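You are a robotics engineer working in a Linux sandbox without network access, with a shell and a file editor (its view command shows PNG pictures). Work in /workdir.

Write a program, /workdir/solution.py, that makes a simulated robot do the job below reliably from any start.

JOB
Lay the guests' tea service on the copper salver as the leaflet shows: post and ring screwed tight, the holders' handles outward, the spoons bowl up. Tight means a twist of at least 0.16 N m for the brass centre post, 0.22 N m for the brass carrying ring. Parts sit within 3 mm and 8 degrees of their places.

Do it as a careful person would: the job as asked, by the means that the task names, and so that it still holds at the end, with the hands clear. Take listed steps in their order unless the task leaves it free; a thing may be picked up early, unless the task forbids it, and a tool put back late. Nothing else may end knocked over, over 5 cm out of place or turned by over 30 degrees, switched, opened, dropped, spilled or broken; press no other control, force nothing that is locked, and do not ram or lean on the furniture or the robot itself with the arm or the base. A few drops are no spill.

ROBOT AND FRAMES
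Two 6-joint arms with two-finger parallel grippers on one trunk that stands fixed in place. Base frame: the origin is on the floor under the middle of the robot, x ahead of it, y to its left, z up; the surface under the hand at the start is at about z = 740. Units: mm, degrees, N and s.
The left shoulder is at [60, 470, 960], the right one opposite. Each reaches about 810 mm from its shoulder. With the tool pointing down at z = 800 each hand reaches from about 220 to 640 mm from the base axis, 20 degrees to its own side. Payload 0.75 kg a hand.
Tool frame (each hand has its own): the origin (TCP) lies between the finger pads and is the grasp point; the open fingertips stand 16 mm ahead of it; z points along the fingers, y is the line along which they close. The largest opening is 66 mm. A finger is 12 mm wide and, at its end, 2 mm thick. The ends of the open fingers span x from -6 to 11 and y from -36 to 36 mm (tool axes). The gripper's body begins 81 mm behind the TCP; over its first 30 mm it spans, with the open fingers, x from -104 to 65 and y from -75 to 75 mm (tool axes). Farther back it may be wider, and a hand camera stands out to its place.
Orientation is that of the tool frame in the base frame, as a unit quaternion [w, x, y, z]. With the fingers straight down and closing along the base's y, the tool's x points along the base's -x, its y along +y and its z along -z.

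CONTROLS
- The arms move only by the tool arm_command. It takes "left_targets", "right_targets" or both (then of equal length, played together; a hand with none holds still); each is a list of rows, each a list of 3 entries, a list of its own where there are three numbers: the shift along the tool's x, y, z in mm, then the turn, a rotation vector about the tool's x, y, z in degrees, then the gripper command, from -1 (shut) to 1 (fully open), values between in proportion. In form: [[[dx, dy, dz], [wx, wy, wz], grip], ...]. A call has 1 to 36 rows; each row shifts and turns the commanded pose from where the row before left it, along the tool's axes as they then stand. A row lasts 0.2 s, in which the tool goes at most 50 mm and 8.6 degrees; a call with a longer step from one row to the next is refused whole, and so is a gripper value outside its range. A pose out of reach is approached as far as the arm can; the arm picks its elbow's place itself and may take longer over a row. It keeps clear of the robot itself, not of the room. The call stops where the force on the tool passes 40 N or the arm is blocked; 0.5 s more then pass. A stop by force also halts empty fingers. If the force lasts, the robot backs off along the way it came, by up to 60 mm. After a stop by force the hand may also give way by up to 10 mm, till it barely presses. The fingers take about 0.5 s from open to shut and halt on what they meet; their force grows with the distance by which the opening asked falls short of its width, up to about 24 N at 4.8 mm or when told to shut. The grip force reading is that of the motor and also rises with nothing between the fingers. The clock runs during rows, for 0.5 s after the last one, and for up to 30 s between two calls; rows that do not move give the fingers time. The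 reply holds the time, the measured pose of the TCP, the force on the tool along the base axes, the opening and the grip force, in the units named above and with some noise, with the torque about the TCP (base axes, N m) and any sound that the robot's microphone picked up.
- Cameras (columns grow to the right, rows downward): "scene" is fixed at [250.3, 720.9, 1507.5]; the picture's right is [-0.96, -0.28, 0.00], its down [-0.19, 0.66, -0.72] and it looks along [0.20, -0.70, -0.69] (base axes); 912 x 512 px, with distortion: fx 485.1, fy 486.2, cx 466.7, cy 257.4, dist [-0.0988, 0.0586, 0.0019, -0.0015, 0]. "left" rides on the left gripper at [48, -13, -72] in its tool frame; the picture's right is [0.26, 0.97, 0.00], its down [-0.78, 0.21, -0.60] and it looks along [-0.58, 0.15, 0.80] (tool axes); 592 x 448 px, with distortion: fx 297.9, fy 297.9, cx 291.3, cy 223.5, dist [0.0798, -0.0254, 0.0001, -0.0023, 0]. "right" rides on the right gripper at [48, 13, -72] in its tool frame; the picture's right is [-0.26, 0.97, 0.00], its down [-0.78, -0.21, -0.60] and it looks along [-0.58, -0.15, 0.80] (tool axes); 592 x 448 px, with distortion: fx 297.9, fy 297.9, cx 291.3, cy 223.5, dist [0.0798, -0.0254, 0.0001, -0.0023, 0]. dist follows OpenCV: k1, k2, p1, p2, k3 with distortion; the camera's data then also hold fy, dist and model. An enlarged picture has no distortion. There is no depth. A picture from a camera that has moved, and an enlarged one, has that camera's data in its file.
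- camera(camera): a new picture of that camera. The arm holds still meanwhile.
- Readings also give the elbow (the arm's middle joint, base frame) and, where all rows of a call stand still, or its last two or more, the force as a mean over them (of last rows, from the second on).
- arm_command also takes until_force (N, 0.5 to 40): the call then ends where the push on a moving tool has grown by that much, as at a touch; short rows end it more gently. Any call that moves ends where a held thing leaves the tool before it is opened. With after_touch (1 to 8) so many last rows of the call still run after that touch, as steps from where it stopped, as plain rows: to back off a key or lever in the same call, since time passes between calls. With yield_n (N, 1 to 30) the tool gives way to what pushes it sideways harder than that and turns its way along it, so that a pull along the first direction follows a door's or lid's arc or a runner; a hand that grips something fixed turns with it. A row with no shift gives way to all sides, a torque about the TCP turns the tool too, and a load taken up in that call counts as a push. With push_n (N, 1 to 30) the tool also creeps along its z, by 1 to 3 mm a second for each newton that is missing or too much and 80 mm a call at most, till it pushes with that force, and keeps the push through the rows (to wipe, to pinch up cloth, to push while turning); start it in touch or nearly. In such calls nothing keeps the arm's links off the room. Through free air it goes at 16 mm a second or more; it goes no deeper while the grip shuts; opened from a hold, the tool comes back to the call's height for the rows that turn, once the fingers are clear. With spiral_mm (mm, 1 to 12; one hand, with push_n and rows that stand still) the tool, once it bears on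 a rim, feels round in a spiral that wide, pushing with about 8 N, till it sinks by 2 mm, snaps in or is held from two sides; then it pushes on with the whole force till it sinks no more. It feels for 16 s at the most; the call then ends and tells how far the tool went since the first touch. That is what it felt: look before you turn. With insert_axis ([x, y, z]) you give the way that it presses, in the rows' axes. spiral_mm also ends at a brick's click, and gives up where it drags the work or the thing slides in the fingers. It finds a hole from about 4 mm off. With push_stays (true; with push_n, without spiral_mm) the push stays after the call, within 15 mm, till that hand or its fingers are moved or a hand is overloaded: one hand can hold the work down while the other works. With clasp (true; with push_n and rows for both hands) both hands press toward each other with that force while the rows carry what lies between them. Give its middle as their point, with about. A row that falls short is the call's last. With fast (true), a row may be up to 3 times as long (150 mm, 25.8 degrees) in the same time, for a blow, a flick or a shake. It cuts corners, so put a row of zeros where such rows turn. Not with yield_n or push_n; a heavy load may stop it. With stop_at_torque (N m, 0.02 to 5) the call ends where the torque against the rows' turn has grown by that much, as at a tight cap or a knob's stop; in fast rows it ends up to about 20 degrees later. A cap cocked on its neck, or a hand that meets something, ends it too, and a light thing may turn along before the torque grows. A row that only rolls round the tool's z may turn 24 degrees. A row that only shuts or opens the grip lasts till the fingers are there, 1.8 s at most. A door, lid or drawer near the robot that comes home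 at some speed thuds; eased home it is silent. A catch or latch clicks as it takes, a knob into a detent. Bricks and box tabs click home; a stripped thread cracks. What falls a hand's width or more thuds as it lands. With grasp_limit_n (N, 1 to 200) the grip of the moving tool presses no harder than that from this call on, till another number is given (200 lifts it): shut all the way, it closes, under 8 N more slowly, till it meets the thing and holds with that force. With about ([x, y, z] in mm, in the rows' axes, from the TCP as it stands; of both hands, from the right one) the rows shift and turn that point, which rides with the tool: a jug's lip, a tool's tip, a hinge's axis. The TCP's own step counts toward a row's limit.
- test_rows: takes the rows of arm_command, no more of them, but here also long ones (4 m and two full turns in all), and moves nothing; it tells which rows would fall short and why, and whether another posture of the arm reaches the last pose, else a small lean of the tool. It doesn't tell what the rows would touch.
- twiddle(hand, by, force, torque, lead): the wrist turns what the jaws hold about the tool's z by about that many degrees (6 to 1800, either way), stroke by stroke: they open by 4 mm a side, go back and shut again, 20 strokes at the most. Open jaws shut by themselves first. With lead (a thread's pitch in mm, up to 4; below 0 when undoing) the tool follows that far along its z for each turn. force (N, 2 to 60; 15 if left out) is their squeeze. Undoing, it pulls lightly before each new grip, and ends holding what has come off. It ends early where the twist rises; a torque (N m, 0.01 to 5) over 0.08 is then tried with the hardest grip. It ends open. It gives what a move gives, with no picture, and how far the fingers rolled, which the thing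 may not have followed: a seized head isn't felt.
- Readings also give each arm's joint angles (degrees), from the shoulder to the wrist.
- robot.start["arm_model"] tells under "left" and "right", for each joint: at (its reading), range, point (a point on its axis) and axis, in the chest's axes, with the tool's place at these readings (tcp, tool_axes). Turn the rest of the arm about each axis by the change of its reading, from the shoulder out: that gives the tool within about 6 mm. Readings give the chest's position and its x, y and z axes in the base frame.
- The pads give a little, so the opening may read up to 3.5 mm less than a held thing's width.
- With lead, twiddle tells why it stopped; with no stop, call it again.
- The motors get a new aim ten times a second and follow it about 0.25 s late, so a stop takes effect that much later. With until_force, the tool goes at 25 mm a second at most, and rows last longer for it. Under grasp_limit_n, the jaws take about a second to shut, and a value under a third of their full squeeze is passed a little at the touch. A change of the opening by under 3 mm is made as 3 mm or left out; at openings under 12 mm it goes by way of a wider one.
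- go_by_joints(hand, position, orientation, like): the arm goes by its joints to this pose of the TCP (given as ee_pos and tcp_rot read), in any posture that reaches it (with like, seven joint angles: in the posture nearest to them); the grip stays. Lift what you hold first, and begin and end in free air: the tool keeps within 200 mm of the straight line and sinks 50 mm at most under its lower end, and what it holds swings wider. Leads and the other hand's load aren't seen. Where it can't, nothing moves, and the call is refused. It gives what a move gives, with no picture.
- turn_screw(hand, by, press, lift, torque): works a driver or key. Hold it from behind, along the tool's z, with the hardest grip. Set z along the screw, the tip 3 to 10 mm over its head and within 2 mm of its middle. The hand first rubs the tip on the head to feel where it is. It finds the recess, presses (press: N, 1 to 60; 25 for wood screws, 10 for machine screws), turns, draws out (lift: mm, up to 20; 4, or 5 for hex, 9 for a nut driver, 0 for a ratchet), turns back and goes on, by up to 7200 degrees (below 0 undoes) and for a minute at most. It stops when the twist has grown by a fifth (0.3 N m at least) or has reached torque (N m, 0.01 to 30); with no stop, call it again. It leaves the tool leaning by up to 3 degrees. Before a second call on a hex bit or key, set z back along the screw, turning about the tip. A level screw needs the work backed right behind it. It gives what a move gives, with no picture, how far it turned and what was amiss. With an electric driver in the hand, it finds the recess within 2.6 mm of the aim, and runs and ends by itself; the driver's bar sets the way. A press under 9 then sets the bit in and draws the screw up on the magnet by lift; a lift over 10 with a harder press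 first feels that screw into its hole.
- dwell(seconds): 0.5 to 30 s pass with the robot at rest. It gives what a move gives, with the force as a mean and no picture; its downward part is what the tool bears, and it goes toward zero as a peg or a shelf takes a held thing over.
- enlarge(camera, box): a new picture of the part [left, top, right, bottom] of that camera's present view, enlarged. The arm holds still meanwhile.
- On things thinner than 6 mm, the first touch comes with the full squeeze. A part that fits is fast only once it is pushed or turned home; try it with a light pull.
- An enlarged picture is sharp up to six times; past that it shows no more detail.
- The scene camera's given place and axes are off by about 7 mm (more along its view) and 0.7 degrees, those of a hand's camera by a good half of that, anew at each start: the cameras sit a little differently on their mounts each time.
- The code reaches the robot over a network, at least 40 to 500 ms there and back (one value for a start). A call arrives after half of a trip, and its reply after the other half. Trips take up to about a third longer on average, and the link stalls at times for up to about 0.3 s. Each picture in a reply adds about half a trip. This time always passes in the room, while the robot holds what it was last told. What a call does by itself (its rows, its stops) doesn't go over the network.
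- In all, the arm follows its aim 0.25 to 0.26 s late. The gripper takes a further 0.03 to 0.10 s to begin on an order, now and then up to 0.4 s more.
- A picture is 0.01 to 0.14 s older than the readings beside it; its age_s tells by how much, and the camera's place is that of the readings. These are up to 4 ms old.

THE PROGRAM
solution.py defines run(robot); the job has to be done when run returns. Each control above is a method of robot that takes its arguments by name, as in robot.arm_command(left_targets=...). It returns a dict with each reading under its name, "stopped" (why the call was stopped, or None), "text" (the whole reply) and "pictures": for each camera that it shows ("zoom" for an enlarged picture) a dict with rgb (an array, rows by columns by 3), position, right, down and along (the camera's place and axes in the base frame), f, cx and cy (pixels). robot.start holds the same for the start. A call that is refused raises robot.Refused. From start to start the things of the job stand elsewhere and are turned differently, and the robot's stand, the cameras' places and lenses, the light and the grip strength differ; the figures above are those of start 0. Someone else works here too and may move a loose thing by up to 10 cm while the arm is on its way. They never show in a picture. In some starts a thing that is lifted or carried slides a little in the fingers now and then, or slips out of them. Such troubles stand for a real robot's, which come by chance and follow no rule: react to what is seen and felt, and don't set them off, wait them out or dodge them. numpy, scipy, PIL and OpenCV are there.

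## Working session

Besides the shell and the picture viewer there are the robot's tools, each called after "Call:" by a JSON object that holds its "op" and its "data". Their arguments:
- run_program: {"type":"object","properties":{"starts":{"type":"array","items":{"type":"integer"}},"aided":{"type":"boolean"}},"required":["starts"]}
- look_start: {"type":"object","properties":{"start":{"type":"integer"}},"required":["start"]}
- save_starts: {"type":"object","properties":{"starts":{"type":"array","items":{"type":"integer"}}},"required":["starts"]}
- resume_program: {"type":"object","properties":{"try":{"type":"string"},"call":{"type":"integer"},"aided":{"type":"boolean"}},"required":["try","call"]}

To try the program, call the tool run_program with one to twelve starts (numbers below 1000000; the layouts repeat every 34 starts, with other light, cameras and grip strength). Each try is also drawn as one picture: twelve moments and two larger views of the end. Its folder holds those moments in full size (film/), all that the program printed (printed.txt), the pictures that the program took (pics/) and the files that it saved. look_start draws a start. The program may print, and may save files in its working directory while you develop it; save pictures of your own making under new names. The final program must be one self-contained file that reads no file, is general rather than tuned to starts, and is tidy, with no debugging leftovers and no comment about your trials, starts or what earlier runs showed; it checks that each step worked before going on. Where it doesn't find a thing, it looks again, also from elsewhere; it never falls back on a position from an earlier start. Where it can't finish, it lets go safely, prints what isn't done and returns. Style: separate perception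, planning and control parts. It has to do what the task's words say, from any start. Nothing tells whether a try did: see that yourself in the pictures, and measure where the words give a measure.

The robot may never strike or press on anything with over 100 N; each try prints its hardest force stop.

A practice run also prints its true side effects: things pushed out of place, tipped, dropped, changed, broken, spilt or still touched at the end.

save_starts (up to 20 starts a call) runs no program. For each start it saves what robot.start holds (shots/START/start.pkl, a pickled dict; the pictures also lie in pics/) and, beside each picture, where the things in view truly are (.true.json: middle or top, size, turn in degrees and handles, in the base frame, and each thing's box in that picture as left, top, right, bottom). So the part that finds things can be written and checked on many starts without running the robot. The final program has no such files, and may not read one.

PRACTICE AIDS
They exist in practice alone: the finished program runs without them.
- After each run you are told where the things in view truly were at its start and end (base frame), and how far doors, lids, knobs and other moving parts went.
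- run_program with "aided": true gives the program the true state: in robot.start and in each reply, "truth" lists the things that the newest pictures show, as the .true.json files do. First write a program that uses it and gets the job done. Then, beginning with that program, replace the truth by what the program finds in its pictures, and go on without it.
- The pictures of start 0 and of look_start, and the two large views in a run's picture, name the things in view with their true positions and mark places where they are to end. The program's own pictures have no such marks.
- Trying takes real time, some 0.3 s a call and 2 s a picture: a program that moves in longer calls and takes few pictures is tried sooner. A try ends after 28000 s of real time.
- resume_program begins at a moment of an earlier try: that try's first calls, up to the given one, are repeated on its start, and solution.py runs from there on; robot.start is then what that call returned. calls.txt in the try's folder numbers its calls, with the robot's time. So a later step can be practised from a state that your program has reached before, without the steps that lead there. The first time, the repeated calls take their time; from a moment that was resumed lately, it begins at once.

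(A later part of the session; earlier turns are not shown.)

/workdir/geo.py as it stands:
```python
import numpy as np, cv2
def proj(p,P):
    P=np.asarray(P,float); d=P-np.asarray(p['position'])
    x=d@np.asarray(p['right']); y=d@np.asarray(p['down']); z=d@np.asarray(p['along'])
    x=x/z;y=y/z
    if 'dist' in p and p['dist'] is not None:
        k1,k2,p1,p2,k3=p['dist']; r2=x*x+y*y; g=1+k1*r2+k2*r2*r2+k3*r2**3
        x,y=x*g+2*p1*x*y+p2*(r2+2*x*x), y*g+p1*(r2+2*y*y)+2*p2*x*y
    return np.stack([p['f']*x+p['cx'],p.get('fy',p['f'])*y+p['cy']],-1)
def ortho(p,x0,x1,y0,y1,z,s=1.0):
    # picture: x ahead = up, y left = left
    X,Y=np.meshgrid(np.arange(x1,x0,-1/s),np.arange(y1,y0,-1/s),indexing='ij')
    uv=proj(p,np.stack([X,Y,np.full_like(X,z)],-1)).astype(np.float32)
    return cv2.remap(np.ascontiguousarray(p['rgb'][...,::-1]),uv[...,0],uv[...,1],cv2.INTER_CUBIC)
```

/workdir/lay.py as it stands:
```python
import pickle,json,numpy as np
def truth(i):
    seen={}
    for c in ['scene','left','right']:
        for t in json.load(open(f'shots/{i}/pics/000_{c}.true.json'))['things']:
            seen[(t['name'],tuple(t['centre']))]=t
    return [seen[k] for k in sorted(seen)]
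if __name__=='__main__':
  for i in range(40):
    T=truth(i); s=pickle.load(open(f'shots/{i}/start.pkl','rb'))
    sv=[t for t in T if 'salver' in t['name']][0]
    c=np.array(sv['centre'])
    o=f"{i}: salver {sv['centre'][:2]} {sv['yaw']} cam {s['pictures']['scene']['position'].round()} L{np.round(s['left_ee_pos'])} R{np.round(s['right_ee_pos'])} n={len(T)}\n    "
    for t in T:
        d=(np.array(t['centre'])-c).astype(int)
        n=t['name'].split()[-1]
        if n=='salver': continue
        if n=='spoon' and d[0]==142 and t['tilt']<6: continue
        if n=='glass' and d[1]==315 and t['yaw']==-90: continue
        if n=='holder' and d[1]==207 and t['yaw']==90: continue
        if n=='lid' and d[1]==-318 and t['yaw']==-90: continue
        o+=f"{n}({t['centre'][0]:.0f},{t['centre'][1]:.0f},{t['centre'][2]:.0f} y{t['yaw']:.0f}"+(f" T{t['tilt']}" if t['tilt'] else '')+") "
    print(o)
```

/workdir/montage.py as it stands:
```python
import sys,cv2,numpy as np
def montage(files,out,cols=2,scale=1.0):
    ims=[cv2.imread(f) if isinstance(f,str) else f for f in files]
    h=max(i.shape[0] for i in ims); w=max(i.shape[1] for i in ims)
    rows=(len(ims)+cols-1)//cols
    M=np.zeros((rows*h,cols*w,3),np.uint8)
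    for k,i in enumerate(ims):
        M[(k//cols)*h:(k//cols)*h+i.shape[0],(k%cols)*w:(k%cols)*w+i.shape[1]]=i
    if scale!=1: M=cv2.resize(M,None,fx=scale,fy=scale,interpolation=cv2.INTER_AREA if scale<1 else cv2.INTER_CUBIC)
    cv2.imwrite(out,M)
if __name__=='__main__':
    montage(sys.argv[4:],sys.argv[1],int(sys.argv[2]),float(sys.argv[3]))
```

Call:
{"op": "run_program", "data": {"starts": [2]}}

```text
start 2: the program ran to its end; ended at 40 s after 40 calls; force stops 0; side effects: none; picture: runs/004_start2/film.png
truly, at the start (base frame, mm): copper service salver middle [385.0, 120.0, 774.0], turned -90.0 degrees; copper sugar dish middle [253.0, -77.0, 769.0], turned -4.0 degrees; copper glass holder middle [266.0, 327.0, 774.0], turned 90.0 degrees; blue-rimmed tea glass middle [226.0, 560.0, 765.0], turned -168.0 degrees; copper glass lid middle [246.0, -224.0, 770.0], turned -69.0 degrees; guest spoon middle [527.0, -15.0, 804.0], turned -90.0 degrees; copper glass holder middle [352.0, 327.0, 774.0], turned 90.0 degrees; blue-rimmed tea glass middle [352.0, 435.0, 795.0], turned -90.0 degrees; copper glass lid middle [356.0, -266.0, 761.0], turned 2.0 degrees; guest spoon middle [527.0, -57.0, 804.0], turned -90.0 degrees; copper glass holder middle [438.0, 327.0, 774.0], turned 90.0 degrees; blue-rimmed tea glass middle [438.0, 435.0, 795.0], turned -90.0 degrees; copper glass lid middle [347.0, -193.0, 770.0], turned -88.0 degrees; guest spoon middle [527.0, -99.0, 804.0], turned -90.0 degrees; copper glass holder middle [524.0, 327.0, 774.0], turned 90.0 degrees; blue-rimmed tea glass middle [524.0, 435.0, 795.0], turned -90.0 degrees
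truly, at the end (base frame, mm): copper service salver middle [385.0, 120.0, 774.0], turned -90.0 degrees; copper sugar dish middle [253.0, -77.0, 769.0], turned -4.0 degrees; copper glass holder middle [266.0, 327.0, 774.0], turned 90.0 degrees; blue-rimmed tea glass middle [226.0, 560.0, 765.0], turned -168.0 degrees; copper glass lid middle [246.0, -224.0, 770.0], turned -69.0 degrees; guest spoon middle [527.0, -15.0, 804.0], turned -90.0 degrees; copper glass holder middle [352.0, 327.0, 774.0], turned 90.0 degrees; blue-rimmed tea glass middle [352.0, 435.0, 795.0], turned -90.0 degrees; copper glass lid middle [356.0, -266.0, 761.0], turned 2.0 degrees; guest spoon middle [527.0, -57.0, 804.0], turned -90.0 degrees; copper glass holder middle [438.0, 327.0, 774.0], turned 90.0 degrees; blue-rimmed tea glass middle [438.0, 435.0, 795.0], turned -90.0 degrees; copper glass lid middle [347.0, -193.0, 770.0], turned -88.0 degrees; guest spoon middle [527.0, -99.0, 804.0], turned -90.0 degrees; copper glass holder middle [524.0, 327.0, 774.0], turned 90.0 degrees; blue-rimmed tea glass middle [524.0, 435.0, 795.0], turned -90.0 degrees

[0, 0, -1]
24.6 [388.1, 120.7, 958.6] [-0.01   0.008 -1.   ] [-0.7, 0.6, -0.6] [0.04, 0.01, 0.03] [46.8, 26.1, 0.0, 72.5, 0.1, 82.2, 46.3] [] None
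25.3 [388.1, 120.7, 958.6] [-0.01   0.008 -1.   ] [-0.6, 1.7, -0.8] [-0.08, -0.1, 0.0] [46.8, 26.1, 0.0, 72.5, 0.1, 82.2, 46.3] [] None
26.1 [387.5, 121.3, 958.5] [-0.012  0.012 -1.   ] [-1.9, 0.9, -1.9] [-0.11, -0.12, -0.01] [46.8, 26.1, 0.0, 72.5, 0.1, 82.4, 46.4] [] None
26.9 [387.2, 121.5, 958.7] [-0.014  0.014 -1.   ] [-1.5, 2.7, -2.2] [-0.11, -0.1, -0.03] [46.8, 26.1, 0.0, 72.5, 0.1, 82.6, 46.4] [] None
27.6 [387.1, 121.5, 958.8] [-0.014  0.014 -1.   ] [-1.2, 1.5, -2.1] [-0.11, -0.09, -0.01] [46.8, 26.1, 0.0, 72.5, 0.1, 82.6, 46.4] [] None
0.6144318580627441 dict_keys(['stopped', 'text', 'taken', 'pictures']) taken
0.549393892288208 dict_keys(['stopped', 'text', '2.99 times; it has an f, cx and cy of its own', 'pictures']) 2.99 times; it has an f, cx and cy of its own (450, 592, 3)
0.5447108745574951 dict_keys(['stopped', 'text', '1.04 times; it has an f, cx and cy of its own', 'pictures']) 1.04 times; it has an f, cx and cy of its own (450, 592, 3)
0.17488765716552734 {'stopped': None, 'text': 'left hand would fall short: row 1 (row 1: the arm is stretched; short by 335.0 mm and 0.0 degrees; no clear posture reaches the last pose from here)', 'left hand would fall short': 'row 1 (row 1: the arm is stretched; short by 335.0 mm and 0.0 degrees; no clear posture reaches the last pose from here)', 'pictures': {}}
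0.9509799480438232 time_s: 29.1
left_ee_pos: [399.4, 200.5, 937.7]
left_tcp_rot: [-0.013, 0.0, 1.0, 0.01]
left_wrist_force: [6.7, -4.7, 0.3]
left_torque: [0.09, 0.1, 0.02]
left_finger_gap: 65.9
left_grasp_force: 0.1
left_joint angles: [38.4, 18.9, 0.0, 88.1, 0.0, 75.0, 38.4]
left_elbow: [179.9, 375.0, 1225.0]
right_ee_pos: [408.2, -382.5, 1059.1]
right_tcp_rot: [-0.005, -0.002, 1.0, -0.001]
right_wrist_force: [-0.1, 0.0, -0.2]
right_torque: [0.01, -0.03, 0.01]
right_finger_gap: 65.9
right_grasp_force: 0.0
right_joint angles: [14.1, 0.3, 0.0, 89.8, 0.1, 90.5, 13.9]
right_elbow: [118.9, -454.9, 1260.1]
chest position: [0.1, 0.2, 960.1]
chest axes: [[1.0, 0.0, 0.0], [0.0, 1.0, 0.0], [0.0, 0.0, 1.0]]
29.1 [399.4, 200.5, 937.7] [-0.026  0.02  -0.999] [6.7, -4.7, 0.3] [0.09, 0.1, 0.02] [38.4, 18.9, 0.0, 88.1, 0.0, 75.0, 38.4] [] None
7.548830032348633
39.7 [398.7, 201.2, 938.1] [-0.026  0.02  -0.999] [3.3, -2.5, -0.3] [0.03, 0.05, 0.03] [38.4, 18.6, 0.0, 88.4, 0.0, 74.9, 38.4] [] None
0.04971289000000001
```

```bash
cd /workdir; d=$(ls -d runs/* | tail -1); cat $d/printed.txt | cut -c1-700; ls $d/pics | wc -l
```

```text
0.0 [287.3, 19.1, 1041.9] [-0.008  0.016 -1.   ] [0.3, 1.0, -0.2] [0.03, 0.03, 0.0] [63.2, 33.5, 0.0, 44.1, 0.1, 103.4, 62.8] ['scene', 'right', 'left'] None
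0.753720760345459
1.0 [287.2, 19.7, 1041.9] [-0.01   0.018 -1.   ] [-0.8, 0.3, 0.3] [0.14, 0.09, 0.0] [63.2, 33.5, 0.0, 44.0, 0.1, 103.6, 62.8] [] None
time_s: 1.0
left_ee_pos: [287.2, 19.7, 1041.9]
left_tcp_rot: [-0.005, 0.003, 1.0, 0.009]
left_wrist_force: [-0.8, 0.3, 0.3]
left_mean force: [-1.97, 3.84, -2.14]
left_torque: [0.14, 0.09, 0.0]
left_finger_gap: 65.9
left_grasp_force: 0.1
left_joint angles: [63.2, 33.5, 0.0, 44.0, 0.1, 103.6, 62.8]
left_elbow: [157.1, 278.0, 1177.1]
right_ee_pos: [408.3, -382.8, 1059.1]
right_tcp_rot: [-0.006, -0.002, 1.0, -0.002]
right_wrist_force: [0.6, -0.1, 1.2]
right_mean force: [0.47, -0.16, 0.11]
right_torque: [-0.09, 0.03, 0.0]
right_finger_gap: 65.9
right_grasp_force: 0.0
right_joint angles: [14.1, 0.4, 0.0, 89.8, 0.0, 90.5, 13.9]
right_elbow: [120.0, -454.9, 1260.1]
left joints allow a turn about the tool's z of: [230.0, -110.0]
chest position: [0.1, 0.2, 960.1]
chest axes: [[1.0, 0.0, 0.0], [0.0, 1.0, 0.0], [0.0, 0.0, 1.0]]
dict_keys(['stopped', 'text', 'time_s', 'left_ee_pos', 'left_tcp_rot', 'left_wrist_force', 'left_mean force', 'left_torque', 'left_finger_gap', 'left_grasp_force', 'left_joint angles', 'left_elbow', 'right_ee_pos', 'right_tcp_rot', 'right_wrist_force', 'right_mean force', 'right_torque', 'right_finger_gap', 'right_grasp_force', 'right_joint angles', 'right_elbow', "left joints allow a turn about the tool's z of", 'chest position', 'chest axes', 'pictures'])
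1.0422167778015137
2.4 [387.3, 120.4, 955.7] [-0.022  0.022 -1.   ] [6.3, -6.4, 0.4] [0.14, 0.06, 0.01] [46.9, 26.9, 0.0, 71.8, 0.0, 83.2, 46.8] [] None
0.7723522186279297
3.4 [387.2, 120.5, 955.5] [-0.02   0.022 -1.   ] [5.9, -5.6, 1.1] [0.13, 0.05, -0.01] [46.9, 26.8, 0.0, 72.0, 0.0, 83.0, 46.7] [] None
0.7379870414733887
4.5 [387.1, 120.5, 955.6] [-0.02   0.022 -1.   ] [4.9, -6.3, 0.5] [0.11, 0.09, 0.02] [46.9, 26.8, 0.0, 72.0, 0.0, 83.0, 46.7] [] None
[1, 0, 0]
5.3 [387.0, 120.5, 955.7] [-0.02   0.022 -1.   ] [6.4, -6.7, 0.6] [0.16, 0.08, -0.02] [46.9, 26.7, 0.0, 72.0, 0.1, 83.0, 46.7] [] None
6.0 [386.9, 120.5, 955.7] [-0.02   0.022 -1.   ] [6.9, -7.6, 0.6] [0.11, 0.04, 0.0] [46.9, 26.7, 0.0, 72.1, 0.1, 83.0, 46.7] [] None
6.8 [385.5, 120.5, 955.9] [-0.02   0.022 -1.   ] [7.0, -6.1, 0.2] [0.15, 0.09, -0.02] [47.0, 26.5, 0.0, 72.4, 0.1, 82.9, 46.7] [] None
7.6 [384.5, 120.1, 955.8] [-0.022  0.024 -0.999] [5.7, -6.2, 1.4] [0.15, 0.09, -0.06] [47.1, 26.5, 0.0, 72.4, 0.1, 82.9, 46.7] [] None
8.3 [383.8, 121.0, 955.6] [-0.022  0.024 -0.999] [6.8, -6.5, 0.6] [0.14, 0.08, -0.02] [47.1, 26.3, 0.0, 72.8, 0.1, 82.7, 46.7] [] None
[-1, 0, 0]
9.1 [383.7, 121.0, 955.6] [-0.022  0.024 -0.999] [3.9, -4.1, -0.6] [0.08, 0.04, 0.01] [47.1, 26.3, 0.0, 72.8, 0.1, 82.7, 46.7] [] None
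9.9 [383.7, 121.0, 955.8] [-0.022  0.024 -0.999] [1.4, -0.5, -1.3] [-0.03, -0.03, -0.05] [47.1, 26.2, 0.0, 72.8, 0.1, 82.7, 46.7] [] None
10.6 [383.8, 121.0, 956.0] [-0.022  0.022 -1.   ] [1.7, -1.3, -1.5] [-0.03, -0.07, -0.03] [47.1, 26.2, 0.0, 72.8, 0.1, 82.7, 46.7] [] None
11.4 [384.0, 120.5, 956.8] [-0.02  0.02 -1.  ] [-1.4, 2.0, -3.0] [-0.12, -0.14, -0.01] [47.1, 26.2, 0.0, 72.7, 0.1, 82.7, 46.7] [] None
12.2 [384.1, 120.4, 957.0] [-0.02  0.02 -1.  ] [-0.8, 1.9, -2.6] [-0.07, -0.11, 0.01] [47.1, 26.2, 0.0, 72.7, 0.1, 82.7, 46.7] [] None
[0, 1, 0]
13.0 [385.0, 121.0, 957.1] [-0.02  0.02 -1.  ] [-1.6, 1.4, -1.9] [0.03, -0.05, 0.01] [47.0, 26.2, 0.0, 72.6, 0.1, 82.7, 46.6] [] None
13.8 [385.7, 121.4, 957.4] [-0.02  0.02 -1.  ] [0.4, -1.3, -1.2] [-0.01, -0.02, 0.0] [46.9, 26.2, 0.0, 72.6, 0.1, 82.7, 46.5] [] None
14.6 [385.7, 121.5, 957.5] [-0.02  0.02 -1.  ] [3.3, -2.8, -0.6] [0.1, 0.01, 0.0] [46.9, 26.2, 0.0, 72.6, 0.1, 82.7, 46.5] [] None
15.3 [385.9, 122.4, 957.1] [-0.02  0.02 -1.  ] [5.2, -6.1, 1.4] [0.13, 0.11, 0.01] [46.8, 26.2, 0.0, 72.7, 0.1, 82.7, 46.4] [] None
16.1 [386.1, 122.9, 956.8] [-0.02  0.02 -1.  ] [5.9, -5.7, -0.1] [0.13, 0.1, 0.03] [46.7, 26.1, 0.0, 72.9, 0.1, 82.6, 46.3] [] None
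[0, -1, 0]
16.9 [386.1, 123.0, 956.8] [-0.02  0.02 -1.  ] [2.8, -3.2, 0.1] [0.05, 0.01, -0.02] [46.7, 26.1, 0.0, 72.9, 0.1, 82.6, 46.3] [] None
17.6 [386.1, 123.0, 956.9] [-0.02  0.02 -1.  ] [3.0, -2.6, -0.6] [0.02, -0.01, -0.03] [46.7, 26.1, 0.0, 72.9, 0.1, 82.6, 46.3] [] None
18.4 [386.2, 123.0, 957.1] [-0.02  0.02 -1.  ] [1.2, 0.4, -0.7] [0.05, 0.05, -0.02] [46.7, 26.1, 0.0, 72.9, 0.1, 82.6, 46.3] [] None
19.2 [386.3, 122.8, 957.3] [-0.02   0.018 -1.   ] [-1.9, 1.9, -1.5] [-0.04, -0.12, -0.02] [46.7, 26.1, 0.0, 72.8, 0.1, 82.6, 46.3] [] None
20.0 [387.0, 122.0, 958.7] [-0.016  0.016 -1.   ] [-3.0, 3.6, -2.5] [-0.08, -0.13, 0.0] [46.7, 26.1, 0.0, 72.5, 0.1, 82.7, 46.3] [] None
[0, 0, 1]
20.7 [387.2, 121.7, 959.1] [-0.016  0.014 -1.   ] [-1.3, 1.6, -0.7] [-0.03, -0.03, 0.01] [46.7, 26.1, 0.0, 72.5, 0.1, 82.7, 46.3] [] None
21.5 [387.2, 121.7, 959.2] [-0.014  0.014 -1.   ] [0.1, 0.9, -0.6] [0.11, 0.07, 0.0] [46.7, 26.1, 0.0, 72.4, 0.1, 82.7, 46.3] [] None
22.3 [387.5, 121.5, 959.3] [-0.014  0.012 -1.   ] [0.2, -0.3, 0.6] [0.12, 0.12, -0.01] [46.7, 26.1, 0.0, 72.4, 0.1, 82.6, 46.3] [] None
23.0 [387.5, 121.4, 959.3] [-0.014  0.012 -1.   ] [0.2, 0.2, 1.2] [0.09, 0.11, 0.01] [46.7, 26.1, 0.0, 72.4, 0.1, 82.6, 46.3] [] None
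23.8 [388.2, 120.7, 958.7] [-0.01   0.008 -1.   ] [2.9, -2.5, 2.3] [0.18, 0.1, 0.0] [46.8, 26.1, 0.0, 72.5, 0.1, 82.2, 46.3] [] None
[0, 0, -1]
24.6 [388.1, 120.7, 958.6] [-0.01   0.008 -1.   ] [-0.7, 0.6, -0.6] [0.04, 0.01, 0.03] [46.8, 26.1, 0.0, 72.5, 0.1, 82.2, 46.3] [] None
25.3 [388.1, 120.7, 958.6] [-0.01   0.008 -1.   ] [-0.6, 1.7, -0.8] [-0.08, -0.1, 0.0] [46.8, 26.1, 0.0, 72.5, 0.1, 82.2, 46.3] [] None
26.1 [387.5, 121.3, 958.5] [-0.012  0.012 -1.   ] [-1.9, 0.9, -1.9] [-0.11, -0.12, -0.01] [46.8, 26.1, 0.0, 72.5, 0.1, 82.4, 46.4] [] None
26.9 [387.2, 121.5, 958.7] [-0.014  0.014 -1.   ] [-1.5, 2.7, -2.2] [-0.11, -0.1, -0.03] [46.8, 26.1, 0.0, 72.5, 0.1, 82.6, 46.4] [] None
27.6 [387.1, 121.5, 958.8] [-0.014  0.014 -1.   ] [-1.2, 1.5, -2.1] [-0.11, -0.09, -0.01] [46.8, 26.1, 0.0, 72.5, 0.1, 82.6, 46.4] [] None
0.6144318580627441 dict_keys(['stopped', 'text', 'taken', 'pictures']) taken
0.549393892288208 dict_keys(['stopped', 'text', '2.99 times; it has an f, cx and cy of its own', 'pictures']) 2.99 times; it has an f, cx and cy of its own (450, 592, 3)
0.5447108745574951 dict_keys(['stopped', 'text', '1.04 times; it has an f, cx and cy of its own', 'pictures']) 1.04 times; it has an f, cx and cy of its own (450, 592, 3)
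0.17488765716552734 {'stopped': None, 'text': 'left hand would fall short: row 1 (row 1: the arm is stretched; short by 335.0 mm and 0.0 degrees; no clear posture reaches the last pose from here)', 'left hand would fall short': 'row 1 (row 1: the arm is stretched; short by 335.0 mm and 0.0 degrees; no clear posture reaches the last pose from here)', 'pictures': {}}
0.9509799480438232 time_s: 29.1
left_ee_pos: [399.4, 200.5, 937.7]
left_tcp_rot: [-0.013, 0.0, 1.0, 0.01]
left_wrist_force: [6.7, -4.7, 0.3]
left_torque: [0.09, 0.1, 0.02]
left_finger_gap: 65.9
left_grasp_force: 0.1
left_joint angles: [38.4, 18.9, 0.0, 88.1, 0.0, 75.0, 38.4]
left_elbow: [179.9, 375.0, 1225.0]
right_ee_pos: [408.2, -382.5, 1059.1]
right_tcp_rot: [-0.005, -0.002, 1.0, -0.001]
right_wrist_force: [-0.1, 0.0, -0.2]
right_torque: [0.01, -0.03, 0.01]
right_finger_gap: 65.9
right_grasp_force: 0.0
right_joint angles: [14.1, 0.3, 0.0, 89.8, 0.1, 90.5, 13.9]
right_elbow: [118.9, -454.9, 1260.1]
chest position: [0.1, 0.2, 960.1]
chest axes: [[1.0, 0.0, 0.0], [0.0, 1.0, 0.0], [0.0, 0.0, 1.0]]
29.1 [399.4, 200.5, 937.7] [-0.026  0.02  -0.999] [6.7, -4.7, 0.3] [0.09, 0.1, 0.02] [38.4, 18.9, 0.0, 88.1, 0.0, 75.0, 38.4] [] None
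7.548830032348633
39.7 [398.7, 201.2, 938.1] [-0.026  0.02  -0.999] [3.3, -2.5, -0.3] [0.03, 0.05, 0.03] [38.4, 18.6, 0.0, 88.4, 0.0, 74.9, 38.4] [] None
0.04971289000000001
12
```

```bash
cd /workdir; mkdir -p dev
cat > dev/kin.py <<'E'
import numpy as np
from scipy.spatial.transform import Rotation as Rot
def rot(v): return Rot.from_rotvec(v).as_matrix()
def rx(a): c,s=np.cos(a),np.sin(a); return np.array([[1,0,0],[0,c,-s],[0,s,c]])
def ry(a): c,s=np.cos(a),np.sin(a); return np.array([[c,0,s],[0,1,0],[-s,0,c]])
def rz(a): c,s=np.cos(a),np.sin(a); return np.array([[c,-s,0],[s,c,0],[0,0,1]])
def pose(R=np.eye(3),p=(0,0,0)):
    T=np.eye(4); T[:3,:3]=R; T[:3,3]=p; return T
inv=np.linalg.inv
SIDE={'left':1,'right':-1}
UP=np.array([60,0,300.]); FORE=300.; HAND=199.7
def joints(r,h):
    q=np.radians(np.array(r[h+'_joint angles']))[[0,1,3,4,5,6]]
    return q*np.array([-SIDE[h],1,1,-SIDE[h],1,-SIDE[h]])
def fk(h,q):
    s=np.array([60,470*SIDE[h],960.])
    R=rz(q[0])@ry(q[1]); e=s+R@UP
    R=R@ry(q[2]); w=e+R[:,2]*FORE
    R=R@rz(q[3])@ry(q[4])@rz(q[5])
    return pose(R,w+R[:,2]*HAND)
def ik(h,T,flip=False):
    s=np.array([60,470*SIDE[h],960.]); w=T[:3,3]-T[:3,2]*HAND-s
    a=np.arctan2(w[1],w[0]); d=np.linalg.norm(w); L=np.linalg.norm(UP); off=np.arctan2(UP[0],UP[2])
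    c=(d*d-L*L-FORE**2)/(2*L*FORE)
    if abs(c)>1: return None
    b=np.arccos(c); ph=np.arctan2(np.hypot(w[0],w[1]),w[2])-np.arctan2(FORE*np.sin(b),L+FORE*c)
    q1=ph-off; q2=b+off
    M=(rz(a)@ry(q1+q2)).T@T[:3,:3]
    sg=-1 if flip else 1
    return np.array([a,q1,q2,np.arctan2(sg*M[1,2],sg*M[0,2]),sg*np.arccos(np.clip(M[2,2],-1,1)),np.arctan2(sg*M[2,1],-sg*M[2,0])])
def read_pose(r,h):
    return pose(Rot.from_quat(np.roll(r[h+'_tcp_rot'],-1)).as_matrix(),r[h+'_ee_pos'])
def tool(h,p,tilt=0,roll=0,head=None):
    p=np.array(p,float)
    if head is None: head=np.degrees(np.arctan2(p[1]-470*SIDE[h],p[0]-60))
    return pose(rz(np.radians(head))@ry(np.radians(180-tilt))@rz(np.radians(roll)),p)
E
cat > dev/rig.py <<'E'
import numpy as np, pickle, cv2
from kin import *
class Rig:
    def __init__(s,robot):
        s.robot=robot; s.r=robot.start; s.cmd={h:read_pose(s.r,h) for h in SIDE}; s.grip={h:1. for h in SIDE}; s.log=[]; s.n=0
    def send(s,h,Ts,grip=None,**kw):
        if grip is not None: s.grip[h]=grip
        rows=[]
        for T in Ts:
            D=inv(s.cmd[h])@T; s.cmd[h]=T
            rows.append([D[:3,3].tolist(),np.degrees(Rot.from_matrix(D[:3,:3]).as_rotvec()).tolist(),s.grip[h]])
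        for i in range(0,len(rows),36):
            s.r=s.robot.arm_command(**{h+'_targets':rows[i:i+36]},**kw)
            if s.r['stopped']: print('STOP',s.r['stopped'])
        return s.r
    def line(s,h,T,step=45,turn=8,**kw):
        A=s.cmd[h]; w=Rot.from_matrix(A[:3,:3].T@T[:3,:3]).as_rotvec()
        n=int(max(1,np.ceil(np.linalg.norm(T[:3,3]-A[:3,3])/step),np.ceil(np.degrees(np.linalg.norm(w))/turn)))
        return s.send(h,[pose(A[:3,:3]@rot(w*t),A[:3,3]*(1-t)+T[:3,3]*t) for t in np.arange(1,n+1)/n],**kw)
    def jmove(s,h,T,**kw):
        a=ik(h,s.cmd[h]); b=ik(h,T)
        if b is None: print('unreachable',T[:3,3]); return None
        for n in range(1,200):
            Ts=[fk(h,a+(b-a)*t) for t in np.arange(0,n+1)/n]
            Ds=[inv(A)@B for A,B in zip(Ts,Ts[1:])]
            if max(np.linalg.norm(D[:3,3]) for D in Ds)<45 and max(Rot.from_matrix(D[:3,:3]).magnitude() for D in Ds)<np.radians(8): break
        return s.send(h,Ts[1:],**kw)
    def snap(s,cam,box=None,tag=''):
        if box is None: p=s.robot.camera(camera=cam)['pictures'][cam]
        else: p=s.robot.enlarge(camera=cam,box=[int(b) for b in box])['pictures']['zoom']
        s.n+=1
        s.log.append(dict(cam=cam,pic=p,r={k:v for k,v in s.r.items() if k not in('pictures','text')},cmd=dict(s.cmd),tag=tag,box=box))
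        return p
    def save(s): pickle.dump(s.log,open('log.pkl','wb'))
    def show(s,h,t=''):
        r=s.r; e=inv(s.cmd[h])@read_pose(r,h); qc=ik(h,s.cmd[h])
        print(t,round(r['time_s'],1),r[h+'_ee_pos'],'err',np.round(read_pose(r,h)[:3,3]-s.cmd[h][:3,3],1),'dq',None if qc is None else np.round(np.degrees(joints(r,h)-qc),2),'F',r[h+'_wrist_force'],r[h+'_torque'],'gap',r[h+'_finger_gap'],r[h+'_grasp_force'],r['stopped'] or '')
E
cd dev; python3 -c "
import pickle
from kin import *
for i in range(0,40,4):
    s=pickle.load(open(f'../shots/{i}/start.pkl','rb'))
    for h in SIDE:
        q=joints(s,h); T=read_pose(s,h); D=inv(fk(h,q))@T
        p=s['pictures'][h]; C=pose(np.c_[p['right'],p['down'],p['along']],p['position']); M=inv(T)@C
        print(h,D[:3,3].round(1),np.degrees(Rot.from_matrix(D[:3,:3]).as_rotvec()).round(2),np.degrees(ik(h,T)-q).round(1),M[:3,3].round(1),M[:3,2].round(3),p['f'],p['cx'],p['cy'],p['dist'].round(3), s['chest position'])
    p=s['pictures']['scene']; print(p['f'],p['rgb'].shape)
"
```

```text
left [ 0.5  0.3 -0.2] [-0.02  0.01  0.04] [-0.  -0.1  0.2  0.  -0.   0. ] [ 48.2 -12.8 -71.9] [-0.577  0.154  0.802] 297.9 291.3 223.5 [ 0.08  -0.025  0.    -0.002  0.   ] [0.0, 0.1, 960.0]
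right [ 0.4 -0.6  0. ] [ 0.04 -0.06  0.09] [-0.  -0.1  0.1 -0.1 -0.   0. ] [ 48.5  12.9 -72.7] [-0.576 -0.152  0.803] 297.9 291.3 223.5 [ 0.08  -0.025  0.    -0.002  0.   ] [0.0, 0.1, 960.0]
485.1 (512, 912, 3)
left [-0.   0.2 -0.1] [ 0.13 -0.01  0.04] [ 0.1 -0.1  0.1 -0.1 -0.1  0.1] [ 48.3 -13.2 -72. ] [-0.578  0.155  0.801] 297.9 291.3 223.5 [ 0.08  -0.025  0.    -0.002  0.   ] [0.1, -0.1, 959.9]
right [-0.3 -0.4 -0.4] [-0.1  -0.12  0.06] [-0.1 -0.1  0.1 -0.  -0.1  0. ] [ 48.2  13.2 -72.6] [-0.577 -0.152  0.803] 297.9 291.3 223.5 [ 0.08  -0.025  0.    -0.002  0.   ] [0.1, -0.1, 959.9]
449.0 (512, 912, 3)
left [ 0.2 -0.  -0.7] [ 0.09 -0.18  0.04] [-0.1 -0.2  0.2  0.1 -0.2 -0. ] [ 48.  -12.9 -72.2] [-0.576  0.152  0.803] 297.9 291.3 223.5 [ 0.08  -0.025  0.    -0.002  0.   ] [0.1, -0.1, 960.0]
right [ 0.6 -0.2 -0.1] [-0.09 -0.11 -0.01] [ 0.  -0.2  0.3  0.  -0.2  0. ] [ 48.5  13.2 -72.6] [-0.576 -0.156  0.803] 297.9 291.3 223.5 [ 0.08  -0.025  0.    -0.002  0.   ] [0.1, -0.1, 960.0]
456.6 (512, 912, 3)
left [-0.1  0.3 -0.1] [ 0.04 -0.09  0.03] [ 0.  -0.1  0.2  0.1 -0.1  0. ] [ 48.1 -12.5 -72.5] [-0.577  0.153  0.802] 297.9 291.3 223.5 [ 0.08  -0.025  0.    -0.002  0.   ] [-0.2, 0.1, 959.9]
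right [ 0.3 -0.6 -0.3] [ 0.07 -0.09  0.06] [-0.  -0.1  0.1 -0.1 -0.1  0.1] [ 48.6  12.7 -72.7] [-0.578 -0.152  0.802] 297.9 291.3 223.5 [ 0.08  -0.025  0.    -0.002  0.   ] [-0.2, 0.1, 959.9]
496.0 (512, 912, 3)
left [ 0.4 -0.1 -0.1] [ 0.02 -0.05  0.04] [-0.1 -0.1  0.1  0.  -0.1 -0. ] [ 48.3 -13.1 -71.9] [-0.577  0.154  0.802] 297.9 291.3 223.5 [ 0.08  -0.025  0.    -0.002  0.   ] [0.1, -0.1, 959.8]
right [ 0.2 -0.3 -0.2] [-0.01 -0.12  0.07] [ 0.  -0.1  0.2 -0.1 -0.1  0.1] [ 48.1  13.2 -72.5] [-0.577 -0.152  0.803] 297.9 291.3 223.5 [ 0.08  -0.025  0.    -0.002  0.   ] [0.1, -0.1, 959.8]
631.6 (512, 912, 3)
left [ 0.2  0.2 -0.6] [-0.02 -0.17  0.02] [-0.1 -0.2  0.2  0.2 -0.1 -0. ] [ 48.2 -12.7 -72.1] [-0.576  0.154  0.803] 297.9 291.3 223.5 [ 0.08  -0.025  0.    -0.002  0.   ] [-0.1, -0.1, 959.9]
right [ 0.6  0.2 -0.1] [-0.   -0.08 -0.01] [ 0.1 -0.1  0.2 -0.  -0.1  0.1] [ 48.8  12.8 -72.4] [-0.577 -0.152  0.803] 297.9 291.3 223.5 [ 0.08  -0.025  0.    -0.002  0.   ] [-0.1, -0.1, 959.9]
631.6 (512, 912, 3)
left [ 0.  -0.7  0.1] [ 0.04 -0.12  0.09] [-0.  -0.1  0.2 -0.1 -0.1  0.1] [ 48.3 -12.5 -72. ] [-0.575  0.153  0.804] 297.9 291.3 223.5 [ 0.08  -0.025  0.    -0.002  0.   ] [0.2, -0.1, 960.2]
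right [ 0.5 -0.3  0.4] [ 0.04  0.01 -0.03] [ 0.  -0.1  0.2 -0.  -0.1 -0. ] [ 48.5  12.3 -72.8] [-0.575 -0.155  0.804] 297.9 291.3 223.5 [ 0.08  -0.025  0.    -0.002  0.   ] [0.2, -0.1, 960.2]
631.6 (512, 912, 3)
left [ 0.   0.5 -0.7] [ 0.02 -0.11  0.06] [ 0.  -0.2  0.2  0.1 -0.1  0.1] [ 48.6 -13.3 -72.1] [-0.576  0.153  0.803] 297.9 291.3 223.5 [ 0.08  -0.025  0.    -0.002  0.   ] [0.2, 0.0, 959.9]
right [ 0.1 -0.2 -0.1] [-0.05 -0.12  0.09] [-0.  -0.1  0.1 -0.  -0.1  0.1] [ 48.   13.  -72.6] [-0.578 -0.154  0.802] 297.9 291.3 223.5 [ 0.08  -0.025  0.    -0.002  0.   ] [0.2, 0.0, 959.9]
455.2 (512, 912, 3)
left [ 0.4 -0.5 -0.4] [-0.1  -0.12 -0.03] [-0.1 -0.2  0.2  0.  -0.1 -0.1] [ 48.5 -12.2 -72. ] [-0.576  0.152  0.803] 297.9 291.3 223.5 [ 0.08  -0.025  0.    -0.002  0.   ] [-0.0, 0.1, 959.9]
right [ 0.3 -0.  -0.1] [-0.04 -0.06  0.08] [ 0.  -0.1  0.1  0.  -0.1  0.1] [ 48.4  12.3 -72.8] [-0.576 -0.152  0.803] 297.9 291.3 223.5 [ 0.08  -0.025  0.    -0.002  0.   ] [-0.0, 0.1, 959.9]
631.6 (512, 912, 3)
left [-0.   0.4 -0.2] [ 0.04 -0.1   0.02] [-0.  -0.2  0.2  0.1 -0.1  0. ] [ 48.3 -13.3 -72.3] [-0.576  0.153  0.803] 297.9 291.3 223.5 [ 0.08  -0.025  0.    -0.002  0.   ] [0.1, -0.1, 960.2]
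right [ 0.2 -0.3  0.6] [ 0.01 -0.08  0.1 ] [ 0.  -0.1  0.2 -0.1 -0.2  0.1] [ 48.   12.9 -72.9] [-0.576 -0.153  0.803] 297.9 291.3 223.5 [ 0.08  -0.025  0.    -0.002  0.   ] [0.1, -0.1, 960.2]
631.6 (512, 912, 3)
```

```bash
cd /workdir; sed -i 's/UP=np.array(\[60,0,300.\])/UP=np.array([59.55,0,300.])/' dev/kin.py; cp geo.py dev/; cat > solution.py <<'E'
import sys; sys.path.insert(0,'/workdir/dev')
from rig import *
from geo import proj
def run(robot):
    g=Rig(robot); rng=np.random.default_rng(1)
    S=np.array([t for t in robot.start['truth'] if 'salver' in t['name']][0]['centre']); print(S)
    sc=robot.start['pictures']['scene']
    g.jmove('left',tool('left',[330,560,1050])); g.jmove('right',tool('right',[330,-560,1050]))
    g.snap('scene')
    for d,w in [((0,0,0),140),((0,0,0),50),((-55,-55,0),50),((75,-205,45),80),((0,-205,10),40),((142,-180,40),90),((-33,207,0),50),((-33,315,20),60),((139,-318,0),45),((-102,-205,0),60),((0,0,0),400)]:
        P=S+d; u=proj(sc,P); k=w*sc['f']/np.linalg.norm(P-sc['position'])
        g.snap('scene',[max(0,u[0]-k),max(0,u[1]-k*.7),min(911,u[0]+k),min(511,u[1]+k*.7)])
    for h in ('left','right'):
        n=0
        while n<36:
            tilt=rng.choice([0,0,15,30,45]); roll=rng.uniform(-150,150)
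            aim=S+[rng.uniform(-60,20),rng.uniform(-60,60)+(-130 if h=='right' else 30),0]
            T=tool(h,aim,tilt,roll); al=T[:3,:3]@[-.577,.153*SIDE[h],.802]
            if al[2]>-.55: continue
            dist=rng.uniform(230,380); cam=aim-al*dist
            T[:3,3]=cam-T[:3,:3]@[48,-13*SIDE[h],-72]
            q=ik(h,T)
            if q is None or T[2,3]<930 or T[0,3]>S[0]+60 or T[0,3]<230 or abs(q[4])>2.0 or abs(q[5])>2.9 or q[4]<.2 or q[2]<.4 or (T@[-104,0,-81,1])[2]<950: continue
            g.jmove(h,T); g.show(h); g.snap(h,[0,0,592,448],'view'); n+=1
        g.jmove(h,tool(h,[330,560*SIDE[h],1050]))
    g.save()
E
```

```text
(no output)
```

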